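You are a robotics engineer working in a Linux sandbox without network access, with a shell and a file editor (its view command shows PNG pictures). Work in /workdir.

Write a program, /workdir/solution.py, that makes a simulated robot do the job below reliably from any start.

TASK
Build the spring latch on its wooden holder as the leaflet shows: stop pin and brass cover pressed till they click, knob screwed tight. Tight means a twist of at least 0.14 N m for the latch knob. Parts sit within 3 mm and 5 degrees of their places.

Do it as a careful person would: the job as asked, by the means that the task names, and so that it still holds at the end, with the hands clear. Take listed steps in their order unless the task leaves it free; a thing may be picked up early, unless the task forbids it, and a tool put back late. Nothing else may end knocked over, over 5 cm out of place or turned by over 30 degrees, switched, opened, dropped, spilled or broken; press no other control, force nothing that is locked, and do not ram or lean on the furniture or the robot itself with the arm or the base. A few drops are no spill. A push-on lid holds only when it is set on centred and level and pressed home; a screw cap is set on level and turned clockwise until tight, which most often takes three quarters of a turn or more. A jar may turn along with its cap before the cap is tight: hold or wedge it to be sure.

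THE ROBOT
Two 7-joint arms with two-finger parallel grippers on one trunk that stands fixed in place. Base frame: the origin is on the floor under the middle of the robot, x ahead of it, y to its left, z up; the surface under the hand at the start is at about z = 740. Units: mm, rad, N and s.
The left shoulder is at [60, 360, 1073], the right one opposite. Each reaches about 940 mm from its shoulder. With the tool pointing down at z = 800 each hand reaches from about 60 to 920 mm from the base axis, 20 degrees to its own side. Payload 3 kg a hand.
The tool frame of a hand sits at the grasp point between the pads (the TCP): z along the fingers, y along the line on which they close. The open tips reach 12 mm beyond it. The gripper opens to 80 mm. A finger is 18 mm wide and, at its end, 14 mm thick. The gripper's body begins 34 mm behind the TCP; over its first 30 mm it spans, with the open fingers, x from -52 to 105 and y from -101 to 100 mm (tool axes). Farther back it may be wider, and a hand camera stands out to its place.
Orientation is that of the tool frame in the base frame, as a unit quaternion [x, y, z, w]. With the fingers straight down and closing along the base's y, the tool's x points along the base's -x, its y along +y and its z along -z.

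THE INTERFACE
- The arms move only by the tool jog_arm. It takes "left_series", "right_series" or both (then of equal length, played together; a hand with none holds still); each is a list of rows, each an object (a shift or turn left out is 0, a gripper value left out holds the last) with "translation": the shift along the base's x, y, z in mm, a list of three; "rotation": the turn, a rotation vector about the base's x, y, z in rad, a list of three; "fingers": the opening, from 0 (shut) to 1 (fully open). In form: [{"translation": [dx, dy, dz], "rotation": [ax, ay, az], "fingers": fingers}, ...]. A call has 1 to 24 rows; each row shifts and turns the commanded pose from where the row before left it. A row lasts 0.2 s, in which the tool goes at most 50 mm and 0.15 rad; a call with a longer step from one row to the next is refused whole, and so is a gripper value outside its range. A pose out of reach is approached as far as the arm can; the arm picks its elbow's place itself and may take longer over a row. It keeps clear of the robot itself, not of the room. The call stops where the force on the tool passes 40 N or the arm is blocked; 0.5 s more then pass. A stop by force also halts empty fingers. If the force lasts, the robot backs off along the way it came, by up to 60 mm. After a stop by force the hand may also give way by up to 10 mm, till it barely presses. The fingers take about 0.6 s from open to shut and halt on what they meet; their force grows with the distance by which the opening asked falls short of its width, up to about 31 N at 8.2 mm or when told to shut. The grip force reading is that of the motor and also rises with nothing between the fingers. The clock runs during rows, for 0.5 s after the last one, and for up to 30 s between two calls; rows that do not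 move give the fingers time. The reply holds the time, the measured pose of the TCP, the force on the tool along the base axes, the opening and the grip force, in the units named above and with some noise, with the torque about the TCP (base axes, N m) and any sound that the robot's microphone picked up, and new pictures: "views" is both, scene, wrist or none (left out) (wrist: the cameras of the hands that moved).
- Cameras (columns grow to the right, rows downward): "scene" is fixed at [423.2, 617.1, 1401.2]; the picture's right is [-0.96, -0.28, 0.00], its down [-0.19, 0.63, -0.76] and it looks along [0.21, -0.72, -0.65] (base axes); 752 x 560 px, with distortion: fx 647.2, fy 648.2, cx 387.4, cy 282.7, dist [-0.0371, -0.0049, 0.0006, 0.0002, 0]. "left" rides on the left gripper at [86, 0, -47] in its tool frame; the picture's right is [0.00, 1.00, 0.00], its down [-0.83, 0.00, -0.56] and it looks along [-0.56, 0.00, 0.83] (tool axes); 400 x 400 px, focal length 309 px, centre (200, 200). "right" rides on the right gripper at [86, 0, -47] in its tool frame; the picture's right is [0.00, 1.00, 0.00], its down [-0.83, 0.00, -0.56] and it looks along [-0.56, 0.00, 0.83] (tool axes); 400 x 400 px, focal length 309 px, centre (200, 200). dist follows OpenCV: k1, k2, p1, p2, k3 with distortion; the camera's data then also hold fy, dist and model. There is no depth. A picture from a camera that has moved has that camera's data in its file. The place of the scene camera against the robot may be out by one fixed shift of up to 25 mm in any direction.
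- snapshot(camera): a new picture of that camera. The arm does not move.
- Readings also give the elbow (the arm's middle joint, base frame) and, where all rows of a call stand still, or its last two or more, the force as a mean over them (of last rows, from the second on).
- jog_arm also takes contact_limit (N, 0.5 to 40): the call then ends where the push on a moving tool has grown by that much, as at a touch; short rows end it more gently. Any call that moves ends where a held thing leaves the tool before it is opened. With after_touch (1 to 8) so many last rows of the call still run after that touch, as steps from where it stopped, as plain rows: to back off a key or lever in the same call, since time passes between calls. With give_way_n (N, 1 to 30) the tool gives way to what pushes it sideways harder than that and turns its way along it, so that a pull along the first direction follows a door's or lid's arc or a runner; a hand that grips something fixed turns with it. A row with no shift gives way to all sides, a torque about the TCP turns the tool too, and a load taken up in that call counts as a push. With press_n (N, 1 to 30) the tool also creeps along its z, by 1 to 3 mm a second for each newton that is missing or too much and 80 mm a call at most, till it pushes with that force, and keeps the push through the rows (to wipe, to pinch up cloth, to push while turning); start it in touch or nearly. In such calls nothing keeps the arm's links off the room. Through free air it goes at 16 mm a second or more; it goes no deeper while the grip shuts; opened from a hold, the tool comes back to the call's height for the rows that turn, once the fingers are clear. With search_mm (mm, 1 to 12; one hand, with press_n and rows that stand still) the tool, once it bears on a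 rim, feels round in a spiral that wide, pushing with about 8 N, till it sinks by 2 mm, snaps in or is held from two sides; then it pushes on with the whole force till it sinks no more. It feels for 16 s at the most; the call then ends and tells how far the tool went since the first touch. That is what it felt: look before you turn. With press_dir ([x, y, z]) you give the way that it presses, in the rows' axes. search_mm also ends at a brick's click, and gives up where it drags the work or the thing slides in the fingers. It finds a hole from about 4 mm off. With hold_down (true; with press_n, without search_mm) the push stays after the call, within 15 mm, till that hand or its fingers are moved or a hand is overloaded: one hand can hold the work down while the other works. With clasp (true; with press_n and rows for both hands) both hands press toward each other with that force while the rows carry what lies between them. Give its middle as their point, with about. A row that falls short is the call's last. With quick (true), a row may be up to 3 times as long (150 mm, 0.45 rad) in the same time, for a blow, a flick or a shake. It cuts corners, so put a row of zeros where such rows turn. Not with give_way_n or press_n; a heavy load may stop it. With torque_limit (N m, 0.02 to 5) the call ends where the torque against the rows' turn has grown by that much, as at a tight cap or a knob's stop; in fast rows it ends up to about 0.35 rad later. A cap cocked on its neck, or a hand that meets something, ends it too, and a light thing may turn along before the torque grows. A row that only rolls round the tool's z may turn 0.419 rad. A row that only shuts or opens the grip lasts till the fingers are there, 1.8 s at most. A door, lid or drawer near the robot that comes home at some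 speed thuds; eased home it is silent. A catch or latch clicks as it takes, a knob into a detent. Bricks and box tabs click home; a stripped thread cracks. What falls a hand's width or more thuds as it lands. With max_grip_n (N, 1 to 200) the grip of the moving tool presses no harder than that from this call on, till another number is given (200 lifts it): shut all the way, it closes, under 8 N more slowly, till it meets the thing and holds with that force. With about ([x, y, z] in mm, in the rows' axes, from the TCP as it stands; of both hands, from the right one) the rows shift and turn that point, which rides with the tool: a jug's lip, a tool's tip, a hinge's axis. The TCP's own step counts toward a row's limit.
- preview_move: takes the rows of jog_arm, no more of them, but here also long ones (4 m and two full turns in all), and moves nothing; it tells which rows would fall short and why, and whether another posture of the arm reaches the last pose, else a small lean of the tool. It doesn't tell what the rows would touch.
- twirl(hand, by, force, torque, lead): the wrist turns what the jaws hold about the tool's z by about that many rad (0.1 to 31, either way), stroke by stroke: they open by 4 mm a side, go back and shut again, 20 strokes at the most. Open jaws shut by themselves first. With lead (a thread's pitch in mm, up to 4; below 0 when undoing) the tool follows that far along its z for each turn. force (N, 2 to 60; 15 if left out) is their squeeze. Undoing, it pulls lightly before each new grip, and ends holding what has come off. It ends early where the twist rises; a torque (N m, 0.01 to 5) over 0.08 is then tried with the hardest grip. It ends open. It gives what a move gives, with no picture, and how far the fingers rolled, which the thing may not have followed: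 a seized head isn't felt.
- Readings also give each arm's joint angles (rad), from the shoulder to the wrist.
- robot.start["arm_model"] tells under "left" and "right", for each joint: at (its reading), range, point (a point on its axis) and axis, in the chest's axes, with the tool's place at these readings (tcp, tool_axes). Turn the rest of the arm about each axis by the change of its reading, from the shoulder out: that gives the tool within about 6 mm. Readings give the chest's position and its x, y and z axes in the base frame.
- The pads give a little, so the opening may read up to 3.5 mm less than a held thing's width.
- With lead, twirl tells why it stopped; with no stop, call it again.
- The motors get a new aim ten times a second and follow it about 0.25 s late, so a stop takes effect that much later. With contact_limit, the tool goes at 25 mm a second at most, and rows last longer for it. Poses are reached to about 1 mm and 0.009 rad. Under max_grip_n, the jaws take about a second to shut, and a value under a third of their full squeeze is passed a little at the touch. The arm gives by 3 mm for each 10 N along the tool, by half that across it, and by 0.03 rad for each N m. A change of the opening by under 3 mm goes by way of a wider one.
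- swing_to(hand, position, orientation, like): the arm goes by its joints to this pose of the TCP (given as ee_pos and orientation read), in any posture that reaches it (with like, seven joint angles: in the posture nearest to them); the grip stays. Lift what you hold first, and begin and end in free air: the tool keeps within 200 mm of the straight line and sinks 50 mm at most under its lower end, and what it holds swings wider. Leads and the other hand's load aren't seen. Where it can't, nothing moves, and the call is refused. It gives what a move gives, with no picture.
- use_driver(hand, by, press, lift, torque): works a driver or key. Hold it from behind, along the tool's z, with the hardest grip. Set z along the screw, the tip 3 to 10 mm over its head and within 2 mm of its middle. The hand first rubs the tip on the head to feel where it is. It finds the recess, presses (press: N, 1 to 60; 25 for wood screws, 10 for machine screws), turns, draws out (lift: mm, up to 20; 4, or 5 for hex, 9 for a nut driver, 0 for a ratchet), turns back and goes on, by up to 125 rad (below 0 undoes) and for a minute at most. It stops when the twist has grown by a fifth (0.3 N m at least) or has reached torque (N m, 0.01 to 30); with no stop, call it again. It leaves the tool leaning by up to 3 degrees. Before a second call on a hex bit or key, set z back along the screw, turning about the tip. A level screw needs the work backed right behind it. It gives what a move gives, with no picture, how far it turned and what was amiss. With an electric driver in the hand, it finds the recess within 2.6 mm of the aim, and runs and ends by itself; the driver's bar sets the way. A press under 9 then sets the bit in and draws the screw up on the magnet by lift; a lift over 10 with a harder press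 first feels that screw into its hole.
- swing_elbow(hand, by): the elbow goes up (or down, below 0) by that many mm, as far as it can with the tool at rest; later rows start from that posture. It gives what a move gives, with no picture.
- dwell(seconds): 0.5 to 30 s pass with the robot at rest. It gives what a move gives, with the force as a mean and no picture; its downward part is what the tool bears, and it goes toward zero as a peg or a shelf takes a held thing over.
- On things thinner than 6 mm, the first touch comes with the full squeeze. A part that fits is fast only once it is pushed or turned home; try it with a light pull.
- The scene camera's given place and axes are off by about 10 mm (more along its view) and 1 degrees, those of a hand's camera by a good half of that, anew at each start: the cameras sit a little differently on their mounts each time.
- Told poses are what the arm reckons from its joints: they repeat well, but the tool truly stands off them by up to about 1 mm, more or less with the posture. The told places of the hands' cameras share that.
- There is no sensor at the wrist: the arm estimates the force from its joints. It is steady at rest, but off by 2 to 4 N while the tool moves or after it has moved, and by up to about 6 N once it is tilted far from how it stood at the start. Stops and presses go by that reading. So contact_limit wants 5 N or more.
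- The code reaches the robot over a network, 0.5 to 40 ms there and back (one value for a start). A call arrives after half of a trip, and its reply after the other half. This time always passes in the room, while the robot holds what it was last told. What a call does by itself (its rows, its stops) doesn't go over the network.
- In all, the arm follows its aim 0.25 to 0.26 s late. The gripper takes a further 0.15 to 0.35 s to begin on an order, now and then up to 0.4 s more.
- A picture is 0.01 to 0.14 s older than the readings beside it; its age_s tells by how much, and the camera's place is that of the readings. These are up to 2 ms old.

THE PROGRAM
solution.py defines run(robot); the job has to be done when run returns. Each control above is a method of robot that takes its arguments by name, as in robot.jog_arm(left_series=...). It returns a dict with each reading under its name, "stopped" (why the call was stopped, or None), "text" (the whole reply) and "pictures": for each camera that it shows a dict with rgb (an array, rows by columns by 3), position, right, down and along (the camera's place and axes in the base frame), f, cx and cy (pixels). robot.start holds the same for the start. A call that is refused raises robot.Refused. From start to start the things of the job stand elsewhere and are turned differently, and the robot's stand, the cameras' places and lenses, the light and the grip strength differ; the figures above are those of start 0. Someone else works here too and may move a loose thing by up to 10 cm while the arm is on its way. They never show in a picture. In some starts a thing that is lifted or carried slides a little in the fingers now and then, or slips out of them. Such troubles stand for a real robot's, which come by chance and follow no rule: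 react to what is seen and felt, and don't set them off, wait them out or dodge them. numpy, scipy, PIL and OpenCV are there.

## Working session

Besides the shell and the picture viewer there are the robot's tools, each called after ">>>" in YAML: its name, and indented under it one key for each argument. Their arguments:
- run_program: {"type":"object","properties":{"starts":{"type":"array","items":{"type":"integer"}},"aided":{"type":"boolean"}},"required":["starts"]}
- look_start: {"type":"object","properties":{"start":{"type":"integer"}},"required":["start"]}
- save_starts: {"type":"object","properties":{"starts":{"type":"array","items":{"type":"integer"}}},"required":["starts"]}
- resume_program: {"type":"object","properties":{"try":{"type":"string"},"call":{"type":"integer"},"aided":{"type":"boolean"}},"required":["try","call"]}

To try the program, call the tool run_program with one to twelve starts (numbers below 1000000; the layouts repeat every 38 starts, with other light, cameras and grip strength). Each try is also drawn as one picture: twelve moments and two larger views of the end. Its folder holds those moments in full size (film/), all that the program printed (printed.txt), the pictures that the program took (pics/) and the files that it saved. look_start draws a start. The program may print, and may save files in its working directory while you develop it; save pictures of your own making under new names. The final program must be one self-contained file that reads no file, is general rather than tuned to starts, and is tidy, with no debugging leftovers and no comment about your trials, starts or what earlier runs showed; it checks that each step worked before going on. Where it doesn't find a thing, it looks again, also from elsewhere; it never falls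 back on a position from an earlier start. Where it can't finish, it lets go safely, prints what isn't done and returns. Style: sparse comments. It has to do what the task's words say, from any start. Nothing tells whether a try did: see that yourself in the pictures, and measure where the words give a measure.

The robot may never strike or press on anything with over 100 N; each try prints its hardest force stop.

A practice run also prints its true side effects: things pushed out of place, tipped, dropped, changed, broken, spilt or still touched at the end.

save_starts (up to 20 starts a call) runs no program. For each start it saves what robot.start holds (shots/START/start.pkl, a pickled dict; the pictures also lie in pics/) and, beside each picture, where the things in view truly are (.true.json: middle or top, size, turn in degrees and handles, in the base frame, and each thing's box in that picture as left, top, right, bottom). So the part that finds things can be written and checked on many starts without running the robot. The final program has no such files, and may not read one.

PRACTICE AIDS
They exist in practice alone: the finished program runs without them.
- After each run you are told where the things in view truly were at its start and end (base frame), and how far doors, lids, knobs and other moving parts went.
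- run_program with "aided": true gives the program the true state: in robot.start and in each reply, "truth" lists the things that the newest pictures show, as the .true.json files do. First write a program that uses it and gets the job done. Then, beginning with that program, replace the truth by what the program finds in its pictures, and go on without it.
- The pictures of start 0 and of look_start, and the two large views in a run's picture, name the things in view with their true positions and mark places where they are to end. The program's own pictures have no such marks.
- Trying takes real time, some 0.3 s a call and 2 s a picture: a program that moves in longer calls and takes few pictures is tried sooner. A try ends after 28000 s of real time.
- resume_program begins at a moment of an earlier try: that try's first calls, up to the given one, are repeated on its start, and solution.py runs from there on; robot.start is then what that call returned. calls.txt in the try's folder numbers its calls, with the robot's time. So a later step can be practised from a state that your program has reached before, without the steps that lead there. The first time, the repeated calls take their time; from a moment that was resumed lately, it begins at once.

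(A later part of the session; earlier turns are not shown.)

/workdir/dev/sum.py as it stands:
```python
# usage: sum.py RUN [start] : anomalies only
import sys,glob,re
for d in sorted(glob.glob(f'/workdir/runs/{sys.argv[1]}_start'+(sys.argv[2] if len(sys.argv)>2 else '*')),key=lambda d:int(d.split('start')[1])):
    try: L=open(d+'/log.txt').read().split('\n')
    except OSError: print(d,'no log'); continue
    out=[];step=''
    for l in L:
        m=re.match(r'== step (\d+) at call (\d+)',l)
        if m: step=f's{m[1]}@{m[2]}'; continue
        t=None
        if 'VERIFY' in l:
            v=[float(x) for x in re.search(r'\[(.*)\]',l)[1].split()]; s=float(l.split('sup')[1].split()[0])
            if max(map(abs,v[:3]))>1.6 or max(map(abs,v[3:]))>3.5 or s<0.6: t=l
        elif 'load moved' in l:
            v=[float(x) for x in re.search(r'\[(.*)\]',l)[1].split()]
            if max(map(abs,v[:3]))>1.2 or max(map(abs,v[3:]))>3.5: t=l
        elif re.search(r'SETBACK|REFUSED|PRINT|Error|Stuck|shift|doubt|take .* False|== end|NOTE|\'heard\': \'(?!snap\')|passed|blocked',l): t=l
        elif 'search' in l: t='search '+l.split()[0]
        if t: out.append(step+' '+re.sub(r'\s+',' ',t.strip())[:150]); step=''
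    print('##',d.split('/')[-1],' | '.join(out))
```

>>> run_program:
  starts: [1,4,5,11,18,25]

```text
start 1: the program ran to its end; ended at 650 s after 355 calls; force stops 0; side effects: none; picture: runs/036_start1/film.png
truly, at the start (base frame, mm): latch plate middle [784.0, 175.0, 749.0], turned -27.0 degrees; nylon guide middle [671.0, -25.0, 753.0], turned 85.0 degrees; nylon guide middle [561.0, -55.0, 753.0], turned -88.0 degrees; coil spring middle [655.0, 92.0, 751.0], turned 180.0 degrees; latch bar middle [635.0, 207.0, 746.0], turned -96.0 degrees; brass cover middle [735.0, -96.0, 754.0], turned -151.0 degrees; latch knob middle [823.0, -90.0, 760.0], turned -79.0 degrees; stop pin middle [540.0, -187.0, 750.0], turned 12.0 degrees; knob board middle [620.0, -165.0, 749.0], turned -90.0 degrees; nylon wheel middle [598.0, 400.0, 749.0], turned -90.0 degrees; rubber buffer middle [690.0, 399.0, 769.0], turned -90.0 degrees; rubber buffer middle [690.0, 451.0, 769.0], turned -90.0 degrees; axle washer middle [740.0, 399.0, 770.0], turned -90.0 degrees; nylon wheel middle [590.0, 495.0, 749.0], turned -90.0 degrees; axle washer middle [740.0, 451.0, 770.0], turned -90.0 degrees; brass bush middle [790.0, 399.0, 773.0], turned -90.0 degrees
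truly, at the end (base frame, mm): latch plate middle [755.0, 30.0, 769.0], turned -91.0 degrees; nylon guide middle [754.0, -12.0, 776.0], turned 89.0 degrees; nylon guide middle [756.0, 72.0, 776.0], turned -91.0 degrees; coil spring middle [755.0, 39.0, 776.0], turned 89.0 degrees; latch bar middle [755.0, 26.0, 775.0], turned -91.0 degrees; brass cover middle [755.0, 30.0, 777.0], turned -91.0 degrees; latch knob middle [754.0, 9.0, 796.0], turned 162.0 degrees; stop pin middle [756.0, 94.0, 785.0], turned -4.0 degrees; nylon wheel middle [598.0, 400.0, 749.0], turned -90.0 degrees; nylon wheel middle [590.0, 495.0, 749.0], turned -90.0 degrees; rubber buffer middle [690.0, 399.0, 769.0], turned -90.0 degrees; rubber buffer middle [690.0, 451.0, 769.0], turned -90.0 degrees; knob board middle [620.0, -165.0, 749.0], turned -90.0 degrees; axle washer middle [740.0, 399.0, 770.0], turned -90.0 degrees; axle washer middle [740.0, 451.0, 770.0], turned -90.0 degrees; axle board middle [765.0, 425.0, 756.0], turned -90.0 degrees

start 4: the program ran to its end; ended at 306 s after 156 calls; force stops 0; side effects: none; picture: runs/036_start4/film.png
truly, at the start (base frame, mm): latch plate middle [791.0, 327.0, 749.0], turned -76.0 degrees; nylon guide middle [647.0, 351.0, 753.0], turned 170.0 degrees; nylon guide middle [670.0, 210.0, 753.0], turned 82.0 degrees; coil spring middle [857.0, -1.0, 751.0], turned -91.0 degrees; latch bar middle [810.0, 225.0, 746.0], turned -3.0 degrees; brass cover middle [724.0, -92.0, 754.0], turned -120.0 degrees; latch knob middle [533.0, 23.0, 760.0], turned -116.0 degrees; stop pin middle [589.0, 42.0, 750.0], turned -42.0 degrees; knob board middle [620.0, -115.0, 749.0], turned -90.0 degrees; nylon wheel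 middle [598.0, 450.0, 749.0], turned -90.0 degrees; rubber buffer middle [690.0, 449.0, 769.0], turned -90.0 degrees; rubber buffer middle [690.0, 501.0, 769.0], turned -90.0 degrees; axle washer middle [740.0, 449.0, 770.0], turned -90.0 degrees; nylon wheel middle [590.0, 545.0, 749.0], turned -90.0 degrees; axle washer middle [740.0, 501.0, 770.0], turned -90.0 degrees; brass bush middle [790.0, 449.0, 773.0], turned -90.0 degrees
truly, at the end (base frame, mm): latch plate middle [755.0, 80.0, 769.0], turned -90.0 degrees; nylon guide middle [754.0, 38.0, 776.0], turned 91.0 degrees; nylon guide middle [755.0, 123.0, 776.0], turned 90.0 degrees; coil spring middle [857.0, -1.0, 751.0], turned -91.0 degrees; latch bar middle [810.0, 225.0, 746.0], turned -3.0 degrees; brass cover middle [724.0, -92.0, 754.0], turned -120.0 degrees; stop pin middle [589.0, 42.0, 750.0], turned -42.0 degrees; nylon wheel middle [598.0, 450.0, 749.0], turned -90.0 degrees; nylon wheel middle [590.0, 545.0, 749.0], turned -90.0 degrees; rubber buffer middle [690.0, 449.0, 769.0], turned -90.0 degrees; rubber buffer middle [690.0, 501.0, 769.0], turned -90.0 degrees; axle washer middle [740.0, 449.0, 770.0], turned -90.0 degrees; knob board middle [620.0, -115.0, 749.0], turned -90.0 degrees; axle washer middle [740.0, 501.0, 770.0], turned -90.0 degrees; axle board middle [765.0, 475.0, 756.0], turned -90.0 degrees; brass bush middle [790.0, 449.0, 773.0], turned -90.0 degrees
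Stopped: the spring wasn't found. Not done: spring, bar, stop pin, cover, knob.

start 5: the program ran to its end; ended at 2200 s after 1570 calls; force stops 0; side effects: none; picture: runs/036_start5/film.png
truly, at the start (base frame, mm): latch plate middle [722.0, 49.0, 749.0], turned -94.0 degrees; nylon guide middle [420.0, 22.0, 753.0], turned -137.0 degrees; nylon guide middle [424.0, -110.0, 753.0], turned 6.0 degrees; coil spring middle [451.0, 77.0, 751.0], turned 3.0 degrees; latch bar middle [670.0, -246.0, 746.0], turned -119.0 degrees; brass cover middle [541.0, -76.0, 754.0], turned -98.0 degrees; latch knob middle [582.0, -318.0, 760.0], turned 118.0 degrees; stop pin middle [665.0, -385.0, 750.0], turned -151.0 degrees; knob board middle [520.0, -315.0, 749.0], turned -90.0 degrees; rubber buffer middle [590.0, 249.0, 769.0], turned -90.0 degrees; nylon wheel middle [498.0, 250.0, 749.0], turned -90.0 degrees; axle washer middle [640.0, 249.0, 770.0], turned -90.0 degrees; rubber buffer middle [590.0, 301.0, 769.0], turned -90.0 degrees; brass bush middle [690.0, 249.0, 773.0], turned -90.0 degrees; axle washer middle [640.0, 301.0, 770.0], turned -90.0 degrees; axle board middle [665.0, 275.0, 756.0], turned -90.0 degrees
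truly, at the end (base frame, mm): latch plate middle [654.0, -119.0, 769.0], turned -90.0 degrees; nylon guide middle [655.0, -161.0, 776.0], turned 90.0 degrees; coil spring middle [654.0, -111.0, 776.0], turned -90.0 degrees; latch bar middle [655.0, -127.0, 776.0], turned -90.0 degrees; brass cover middle [541.0, -76.0, 754.0], turned -98.0 degrees; latch knob middle [582.0, -318.0, 760.0], turned 118.0 degrees; stop pin middle [566.0, 38.0, 747.0], turned 90.0 degrees; nylon wheel middle [490.0, 345.0, 749.0], turned -90.0 degrees; knob board middle [520.0, -315.0, 749.0], turned -90.0 degrees; nylon wheel middle [498.0, 250.0, 749.0], turned -90.0 degrees; rubber buffer middle [590.0, 301.0, 769.0], turned -90.0 degrees; rubber buffer middle [590.0, 249.0, 769.0], turned -90.0 degrees; axle washer middle [640.0, 301.0, 770.0], turned -90.0 degrees; axle washer middle [640.0, 249.0, 770.0], turned -90.0 degrees; brass bush middle [690.0, 301.0, 773.0], turned -90.0 degrees; axle board middle [665.0, 275.0, 756.0], turned -90.0 degrees
Stopped: the stop pin couldn't be taken. Not done: stop pin, cover, knob.

start 11: the program ran to its end; ended at 747 s after 380 calls; force stops 0; side effects: none; picture: runs/036_start11/film.png
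truly, at the start (base frame, mm): latch plate middle [729.0, 268.0, 749.0], turned 56.0 degrees; nylon guide middle [812.0, 133.0, 753.0], turned 125.0 degrees; nylon guide middle [651.0, 51.0, 753.0], turned 32.0 degrees; coil spring middle [591.0, 78.0, 751.0], turned -93.0 degrees; latch bar middle [495.0, 316.0, 746.0], turned 106.0 degrees; brass cover middle [700.0, -46.0, 754.0], turned 2.0 degrees; latch knob middle [606.0, 280.0, 760.0], turned 89.0 degrees; stop pin middle [820.0, -189.0, 750.0], turned -162.0 degrees; knob board middle [570.0, -115.0, 749.0], turned -90.0 degrees; nylon wheel middle [548.0, 450.0, 749.0], turned -90.0 degrees; rubber buffer middle [640.0, 449.0, 769.0], turned -90.0 degrees; nylon wheel middle [540.0, 545.0, 749.0], turned -90.0 degrees; rubber buffer middle [640.0, 501.0, 769.0], turned -90.0 degrees; axle washer middle [690.0, 449.0, 770.0], turned -90.0 degrees; axle washer middle [690.0, 501.0, 770.0], turned -90.0 degrees; brass bush middle [740.0, 449.0, 773.0], turned -90.0 degrees
truly, at the end (base frame, mm): latch plate middle [705.0, 80.0, 769.0], turned -91.0 degrees; nylon guide middle [704.0, 38.0, 776.0], turned 89.0 degrees; coil spring middle [705.0, 90.0, 776.0], turned -90.0 degrees; latch bar middle [705.0, 75.0, 775.0], turned -90.0 degrees; brass cover middle [705.0, 80.0, 777.0], turned -91.0 degrees; latch knob middle [704.0, 58.0, 796.0], turned -67.0 degrees; stop pin middle [705.0, 143.0, 785.0], turned -169.0 degrees; nylon wheel middle [548.0, 450.0, 749.0], turned -90.0 degrees; rubber buffer middle [640.0, 449.0, 769.0], turned -90.0 degrees; nylon wheel middle [540.0, 545.0, 749.0], turned -90.0 degrees; rubber buffer middle [640.0, 501.0, 769.0], turned -90.0 degrees; axle washer middle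 [690.0, 449.0, 770.0], turned -90.0 degrees; axle washer middle [690.0, 501.0, 770.0], turned -90.0 degrees; knob board middle [570.0, -115.0, 749.0], turned -90.0 degrees; brass bush middle [740.0, 449.0, 773.0], turned -90.0 degrees; axle board middle [715.0, 475.0, 756.0], turned -90.0 degrees

start 18: the program ran to its end; ended at 2068 s after 1446 calls; force stops 0; side effects: none; picture: runs/036_start18/film.png
truly, at the start (base frame, mm): latch plate middle [688.0, 130.0, 749.0], turned 151.0 degrees; nylon guide middle [559.0, 114.0, 753.0], turned -134.0 degrees; nylon guide middle [768.0, -34.0, 753.0], turned -45.0 degrees; coil spring middle [653.0, 26.0, 751.0], turned 25.0 degrees; latch bar middle [499.0, -63.0, 746.0], turned 121.0 degrees; brass cover middle [753.0, -202.0, 754.0], turned 18.0 degrees; latch knob middle [542.0, -170.0, 760.0], turned 105.0 degrees; stop pin middle [542.0, -73.0, 747.0], turned 66.0 degrees; rubber buffer middle [590.0, 299.0, 769.0], turned -90.0 degrees; axle washer middle [640.0, 299.0, 770.0], turned -90.0 degrees; rubber buffer middle [590.0, 351.0, 769.0], turned -90.0 degrees; brass bush middle [690.0, 299.0, 773.0], turned -90.0 degrees; nylon wheel middle [498.0, 300.0, 749.0], turned -90.0 degrees; axle washer middle [640.0, 351.0, 770.0], turned -90.0 degrees; knob board middle [520.0, -265.0, 749.0], turned -90.0 degrees; brass bush middle [690.0, 351.0, 773.0], turned -90.0 degrees
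truly, at the end (base frame, mm): latch plate middle [654.0, -69.0, 769.0], turned -90.0 degrees; nylon guide middle [655.0, -111.0, 776.0], turned -90.0 degrees; nylon guide middle [654.0, -27.0, 776.0], turned 90.0 degrees; coil spring middle [655.0, -60.0, 776.0], turned -90.0 degrees; latch bar middle [654.0, -74.0, 776.0], turned -89.0 degrees; brass cover middle [753.0, -202.0, 754.0], turned 18.0 degrees; latch knob middle [542.0, -170.0, 760.0], turned 105.0 degrees; stop pin middle [516.0, -5.0, 747.0], turned -90.0 degrees; nylon wheel middle [490.0, 395.0, 749.0], turned -90.0 degrees; nylon wheel middle [498.0, 300.0, 749.0], turned -90.0 degrees; rubber buffer middle [590.0, 351.0, 769.0], turned -90.0 degrees; knob board middle [520.0, -265.0, 749.0], turned -90.0 degrees; rubber buffer middle [590.0, 299.0, 769.0], turned -90.0 degrees; axle washer middle [640.0, 351.0, 770.0], turned -90.0 degrees; axle washer middle [640.0, 299.0, 770.0], turned -90.0 degrees; brass bush middle [690.0, 351.0, 773.0], turned -90.0 degrees
Stopped: the stop pin slipped out of the fingers. Not done: stop pin, cover, knob.

start 25: the program ran to its end; ended at 3260 s after 2368 calls; force stops 0; side effects: none; picture: runs/036_start25/film.png
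truly, at the start (base frame, mm): latch plate middle [755.0, 140.0, 749.0], turned -44.0 degrees; nylon guide middle [659.0, -21.0, 753.0], turned 18.0 degrees; nylon guide middle [795.0, 18.0, 753.0], turned 76.0 degrees; coil spring middle [649.0, -268.0, 751.0], turned -46.0 degrees; latch bar middle [544.0, 23.0, 746.0], turned 125.0 degrees; brass cover middle [816.0, -312.0, 754.0], turned 11.0 degrees; latch knob middle [546.0, -127.0, 751.0], turned 153.0 degrees; stop pin middle [676.0, -380.0, 750.0], turned 67.0 degrees; nylon wheel middle [548.0, 250.0, 749.0], turned -90.0 degrees; knob board middle [570.0, -315.0, 749.0], turned -90.0 degrees; rubber buffer middle [640.0, 249.0, 769.0], turned -90.0 degrees; rubber buffer middle [640.0, 301.0, 769.0], turned -90.0 degrees; nylon wheel middle [540.0, 345.0, 749.0], turned -90.0 degrees; axle washer middle [690.0, 249.0, 770.0], turned -90.0 degrees; axle washer middle [690.0, 301.0, 770.0], turned -90.0 degrees; brass bush middle [740.0, 249.0, 773.0], turned -90.0 degrees
truly, at the end (base frame, mm): latch plate middle [705.0, -119.0, 769.0], turned -90.0 degrees; nylon guide middle [705.0, -77.0, 776.0], turned 90.0 degrees; nylon guide middle [705.0, -161.0, 776.0], turned 90.0 degrees; coil spring middle [704.0, -110.0, 776.0], turned 90.0 degrees; latch bar middle [705.0, -123.0, 776.0], turned -90.0 degrees; brass cover middle [816.0, -312.0, 754.0], turned 11.0 degrees; latch knob middle [546.0, -127.0, 751.0], turned 153.0 degrees; stop pin middle [565.0, 3.0, 747.0], turned -90.0 degrees; nylon wheel middle [540.0, 345.0, 749.0], turned -90.0 degrees; knob board middle [570.0, -315.0, 749.0], turned -90.0 degrees; nylon wheel middle [548.0, 250.0, 749.0], turned -90.0 degrees; brass bush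 middle [740.0, 301.0, 773.0], turned -90.0 degrees; axle board middle [715.0, 275.0, 756.0], turned -90.0 degrees; brass bush middle [740.0, 249.0, 773.0], turned -90.0 degrees; axle bolt middle [790.0, 301.0, 765.0], turned -90.0 degrees; axle bolt middle [790.0, 249.0, 765.0], turned -70.0 degrees
Stopped: the stop pin couldn't be taken. Not done: stop pin, cover, knob.
```

```bash
cd /workdir; for s in 1 11 4; do python dev/sum.py 036 $s | cut -c1-1500; done; for s in 5 18 25; do echo "## $s"; awk '/== step 6/,0' runs/036_start$s/log.txt | grep -vE "stock|#[0-9]+ jog|holder moved" | sed 's/  */ /g; s/array//g' | cut -c1-200 | head -24; done
```

```text
## 036_start1 s2@46 VERIFY v25 guide [ 0.2 0.3 1.9 -0.1 -0.3 0.2] sup 0.92 481 | s3@72 search #98 | s5@131 shift cover True [603.7 -15.1 754. ] | s8@260 shift knob True [ 620.2 -190.5 772.1] |  == end call 355 clock 650.4 cpu 55
## 036_start11 s1@19 take plate False moved [ 1.6 3.4 -0. -2.3] rates [-0.05] | s2@52 search #77 | s3@80 search #105 |  VERIFY v35 guide [ 0.4 -0.2 1.7 -0. -0.3 -0.2] sup 0.92 544 | s5@141 shift cover True [549.3 14.9 754. ] | s6@202 shift stop pin True [569.3 94.9 750. ] | s8@299 == end call 380 clock 747.5 cpu 58
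## 036_start4 s3@69 search #92 | s4@95 take spring False moved [-1.4 -0.3 -0.1 -3. ] rates [0.21] |  shift spring True [851.3 6.5 751. ] |  PRINT Stopped: the spring wasn't found. Not done: spring, bar, stop pin, cover, knob. |  == end call 156 clock 306.0 cpu 48
## 5
== step 6 at call 181 clock 282.5
 plan stop pin [ 665.8 -385.4 750. ] tilt 0 None
 inspect stop pin True [ 665.2 -384.9 750. ] tilt 0 v51
 plan stop pin [ 665.2 -384.9 750. ] tilt 0 None
 plan stop pin [ 665.2 -384.9 750. ] tilt 0 (1.1, 'right', 'lean', ([ 0., -0.]), ([ 0., -0.]), 'yaw', 25, 60, 'open', 25.5, 'skew', ([0., 0., 0.]), 'at', ([ 0., 0., 13.]), 'to', ([567.5, 37.7, 753. ])
 SETBACK #201 the stop pin slipped out of the fingers
== step 6 at call 203 clock 313.5
 inspect stop pin True [ 653.8 -376.5 746.9] tilt 90 v57
 plan stop pin [ 653.8 -376.5 746.9] tilt 90 None
 plan stop pin [ 653.8 -376.5 746.9] tilt 90 (2.4, 'right', 'lean', ([ 0., -0.]), ([-0., 0.]), 'yaw', -38, 180, 'open', 25.5, 'skew', ([0., 0., 0.]), 'at', ([ 7.5, 0. , 13. ]), 'to', ([570.5, 37.7, 75
 take stop pin True moved [ 0. 0.1 -1.1 0. ] rates [0.93, 0.94]
 v61 load moved [ 0.9 -0. -0.4 0. 0.8 0.1] rate 0.66
 shift stop pin True [567.5 37.7 746.9]
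 inspect stop pin True [568.5 38.3 746.9] tilt 90 v64
 plan stop pin [568.5 38.3 746.9] tilt 90 None
 plan stop pin [568.5 38.3 746.9] tilt 90 (2.2, 'left', 'lean', ([ 0., -0.]), ([ 0., -0.]), 'yaw', 0, 0, 'open', 25.5, 'skew', ([0., 0., 0.]), 'at', ([-7.5, 0. , 13. ]), 'to', ([570.5, 37.7, 754.4]))
 take stop pin True moved [-0. 0.1 0.6 -0. ] rates [0.97, 0.94]
 shift stop pin True [567.5 37.7 746.9]
 inspect stop pin True [567.2 38.6 746.9] tilt 90 v71
 plan stop pin [567.2 38.6 746.9] tilt 90 None
 plan stop pin [567.2 38.6 746.9] tilt 90 (2.2, 'left', 'lean', ([ 0., -0.]), ([ 0., -0.]), 'yaw', 0, 0, 'open', 25.5, 'skew', ([0., 0., 0.]), 'at', ([-7.5, 0. , 13. ]), 'to', ([570.5, 37.7, 754.4]))
 take stop pin True moved [-0. 0.3 0.3 -0. ] rates [0.97, 0.94]
 shift stop pin True [567.5 37.7 746.9]
 inspect stop pin True [567.2 37.3 746.9] tilt 90 v78
## 18
== step 6 at call 195 clock 308.9
 inspect stop pin True [542.6 -73.7 746.9] tilt 90 v51
 plan stop pin [542.6 -73.7 746.9] tilt 90 None
 plan stop pin [542.6 -73.7 746.9] tilt 90 (2.2, 'left', 'lean', ([-0., -0.]), ([ 0., -0.]), 'yaw', -24, 0, 'open', 25.5, 'skew', ([0., 0., 0.]), 'at', ([-7.5, 0. , 13. ]), 'to', ([518.2, -14.8, 754.4
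 take stop pin True moved [-0. 0.5 0.4 -0. ] rates [0.98, 0.92]
 shift stop pin True [515.2 -14.8 746.9]
 inspect stop pin True [514.9 -14.7 746.9] tilt 90 v58
 plan stop pin [514.9 -14.7 746.9] tilt 90 None
 plan stop pin [514.9 -14.7 746.9] tilt 90 (2.1, 'right', 'lean', ([ 0., -0.]), ([ 0., -0.]), 'yaw', 0, 0, 'open', 25.5, 'skew', ([0., 0., 0.]), 'at', ([-7.5, 0. , 13. ]), 'to', ([518.2, -14.8, 754.4]
 take stop pin True moved [-0. -0.5 0.3 -0. ] rates [0.95, 0.91]
 shift stop pin True [515.2 -14.8 746.9]
 inspect stop pin True [514.5 -14.4 746.9] tilt 90 v65
 plan stop pin [514.5 -14.4 746.9] tilt 90 None
 plan stop pin [514.5 -14.4 746.9] tilt 90 (2.1, 'right', 'lean', ([ 0., -0.]), ([ 0., -0.]), 'yaw', 0, 0, 'open', 25.5, 'skew', ([0., 0., 0.]), 'at', ([-7.5, 0. , 13. ]), 'to', ([518.2, -4.8, 754.4])
 take stop pin True moved [-0. -0.1 0.4 -0. ] rates [0.96, 0.92]
 shift stop pin True [515.2 -4.8 746.9]
 inspect stop pin True [514.8 -4.7 746.9] tilt 90 v72
 plan stop pin [514.8 -4.7 746.9] tilt 90 None
 plan stop pin [514.8 -4.7 746.9] tilt 90 (2.1, 'right', 'lean', ([ 0., -0.]), ([ 0., -0.]), 'yaw', 0, 0, 'open', 25.5, 'skew', ([0., 0., 0.]), 'at', ([-7.5, 0. , 13. ]), 'to', ([518.2, -4.8, 754.4]))
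 take stop pin True moved [-0. 0. 0.3 0. ] rates [0.97, 0.92]
 shift stop pin True [515.2 -4.8 746.9]
 inspect stop pin True [514.5 -4. 746.9] tilt 90 v79
 plan stop pin [514.5 -4. 746.9] tilt 90 None
 plan stop pin [514.5 -4. 746.9] tilt 90 (2.1, 'right', 'lean', ([ 0., -0.]), ([ 0., -0.]), 'yaw', 0, 0, 'open', 25.5, 'skew', ([0., 0., 0.]), 'at', ([-7.5, 0. , 13. ]), 'to', ([518.2, -4.8, 754.4]))
## 25
== step 6 at call 190 clock 298.4
 plan stop pin [ 675.6 -379.7 750. ] tilt 0 None
 inspect stop pin True [ 676.1 -379.8 750. ] tilt 0 v51
 plan stop pin [ 676.1 -379.8 750. ] tilt 0 None
 plan stop pin [ 676.1 -379.8 750. ] tilt 0 (1.1, 'right', 'lean', ([ 0., -0.]), ([ 0., -0.]), 'yaw', 13, 60, 'open', 25.5, 'skew', ([0., 0., 0.]), 'at', ([ 0., 0., 13.]), 'to', ([564.8, -6.6, 753. ])
 take stop pin True moved [0.6 0. 0. 0.4] rates [0.97, 0.95]
 v55 load moved [ 0.4 -0. 0.3 0.1 -0.3 0. ] rate 0.90
 shift stop pin True [564.8 -6.6 750. ]
 inspect stop pin True [564.9 -7.7 750. ] tilt 0 v58
 plan stop pin [564.9 -7.7 750. ] tilt 0 (2.6, 'left', 'lean', ([-0., -0.]), ([ 0.1, -0.1]), 'yaw', -50, -90, 'open', 25.5, 'skew', ([0., 0., 0.]), 'at', ([-0. , 0. , 20.5]), 'to', ([704.6, -55.3, 795
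 take stop pin True moved [-0.4 0.2 0. -0.2] rates [0.96, 0.96]
 SETBACK #236 the stop pin slipped out of the fingers
== step 6 at call 238 clock 368.4
 inspect stop pin True [565.8 -22.8 746.9] tilt 90 v64
 plan stop pin [565.8 -22.8 746.9] tilt 90 None
 plan stop pin [565.8 -22.8 746.9] tilt 90 (2.1, 'left', 'lean', ([-0., -0.]), ([ 0., -0.]), 'yaw', -86, 0, 'open', 25.5, 'skew', ([0., 0., 0.]), 'at', ([-7.5, 0. , 13. ]), 'to', ([567.8, -6.6, 754.4]
 take stop pin True moved [ 0. -0.1 0.2 -0. ] rates [0.94, 0.92]
 shift stop pin True [564.8 -6.6 746.9]
 inspect stop pin True [564.7 -5.4 746.9] tilt 90 v71
 plan stop pin [564.7 -5.4 746.9] tilt 90 None
 plan stop pin [564.7 -5.4 746.9] tilt 90 (2.2, 'right', 'lean', ([ 0., -0.]), ([ 0., -0.]), 'yaw', 2, 0, 'open', 25.5, 'skew', ([0., 0., 0.]), 'at', ([-7.5, 0. , 13. ]), 'to', ([567.8, 3.4, 754.4]))
 take stop pin True moved [ 0. -0.6 0.4 0. ] rates [0.93, 0.94]
 v75 load moved [-0.2 -0.1 0. -0. 0.9 -0.1] rate 0.86
 shift stop pin True [564.8 3.4 746.9]
```

```bash
cd /workdir; for s in 5 18 25; do f=runs/036_start$s/log.txt; echo $s lifts $(grep -c "max_gr" $f) drops $(grep -c "slipped" $f) $(grep SETBACK $f | awk '{print $2,$5,$6}' | tr '\n' ';'); grep "load moved" $f | sed 's/  */ /g; s/\[ /[/' | awk '{gsub(/[\[\]]/,""); m=0; for(i=4;i<=6;i++) if($i>1.5||$i<-1.5) m=1; for(i=7;i<=9;i++) if($i>4||$i<-4) m=1; if(m) print}'; done; awk '/== step 4/,0' runs/036_start4/log.txt | sed 's/  */ /g; s/array//g' | cut -c1-220
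```

```text
5 lifts 62 drops 7 #35 slipped out;#201 pin slipped;#354 pin slipped;#528 pin slipped;#874 pin slipped;#1194 pin slipped;#1217 pin slipped;#1565 pin couldn't;
 v29 load moved -0.2 0. 3.7 -0.2 0.1 0.  rate 0.66
 v192 load moved -0.2 -0. 2.2 0. -0. 0.1 rate 0.90
 v234 load moved 0.4 0. 1.6 -0. 0.1 0.3 rate 0.97
18 lifts 56 drops 9 #121 slipped out;#489 pin slipped;#515 pin slipped;#616 pin slipped;#967 pin slipped;#1070 pin slipped;#1367 pin slipped;#1441 pin slipped;
25 lifts 92 drops 1 #236 pin slipped;#596 pin couldn't;#953 pin couldn't;#1303 pin couldn't;#1655 pin couldn't;#2012 pin couldn't;#2363 pin couldn't;
== step 4 at call 95 clock 167.1
 plan spring [854.2 -1.7 751. ] tilt 0 None
 stock spring:None
 inspect spring False [854.2 -1.7 751. ] tilt 0 v33
 stock spring:[856 -1 751]
 stock spring:[851 8 751]
 inspect spring True [851.3 8. 751. ] tilt 0 v36
 plan spring [851.3 8. 751. ] tilt 0 None
 plan spring [851.3 8. 751. ] tilt 0 (9.1, 'left', 'lean', ([ -6.8, -26.1]), ([-3., -0.]), 'yaw', 165, -90, 'open', 57.5, 'skew', ([0., 0., 0.]), 'at', ([0. , 1.6, 7.3]), 'to', ([599.6, 125.1, 758.5]))
 take spring False moved [-1.4 -0.3 -0.1 -3. ] rates [0.21]
 shift spring True [851.3 6.5 751. ]
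 stock spring:[856 0 751]
 stock spring:None
 inspect spring False [855.5 0.4 751. ] tilt 0 v40
 stock spring:[856 0 751]
 stock spring:None
 inspect spring False [855.5 0.2 751. ] tilt 0 v50
 stock spring:[852 -2 751]
 stock spring:None
 inspect spring False [851.5 -1.6 751. ] tilt 0 v60
 stock spring:[852 0 751]
 stock spring:None
 inspect spring False [851.8 0.4 751. ] tilt 0 v70
PRINT Stopped: the spring wasn't found. Not done: spring, bar, stop pin, cover, knob.
== end call 156 clock 306.0 cpu 48
```

```bash
cd /workdir; python dev/show.py 036_start4 "[32,33,34,35,36,37]" 3 1.3
```

```text
(no output)
```

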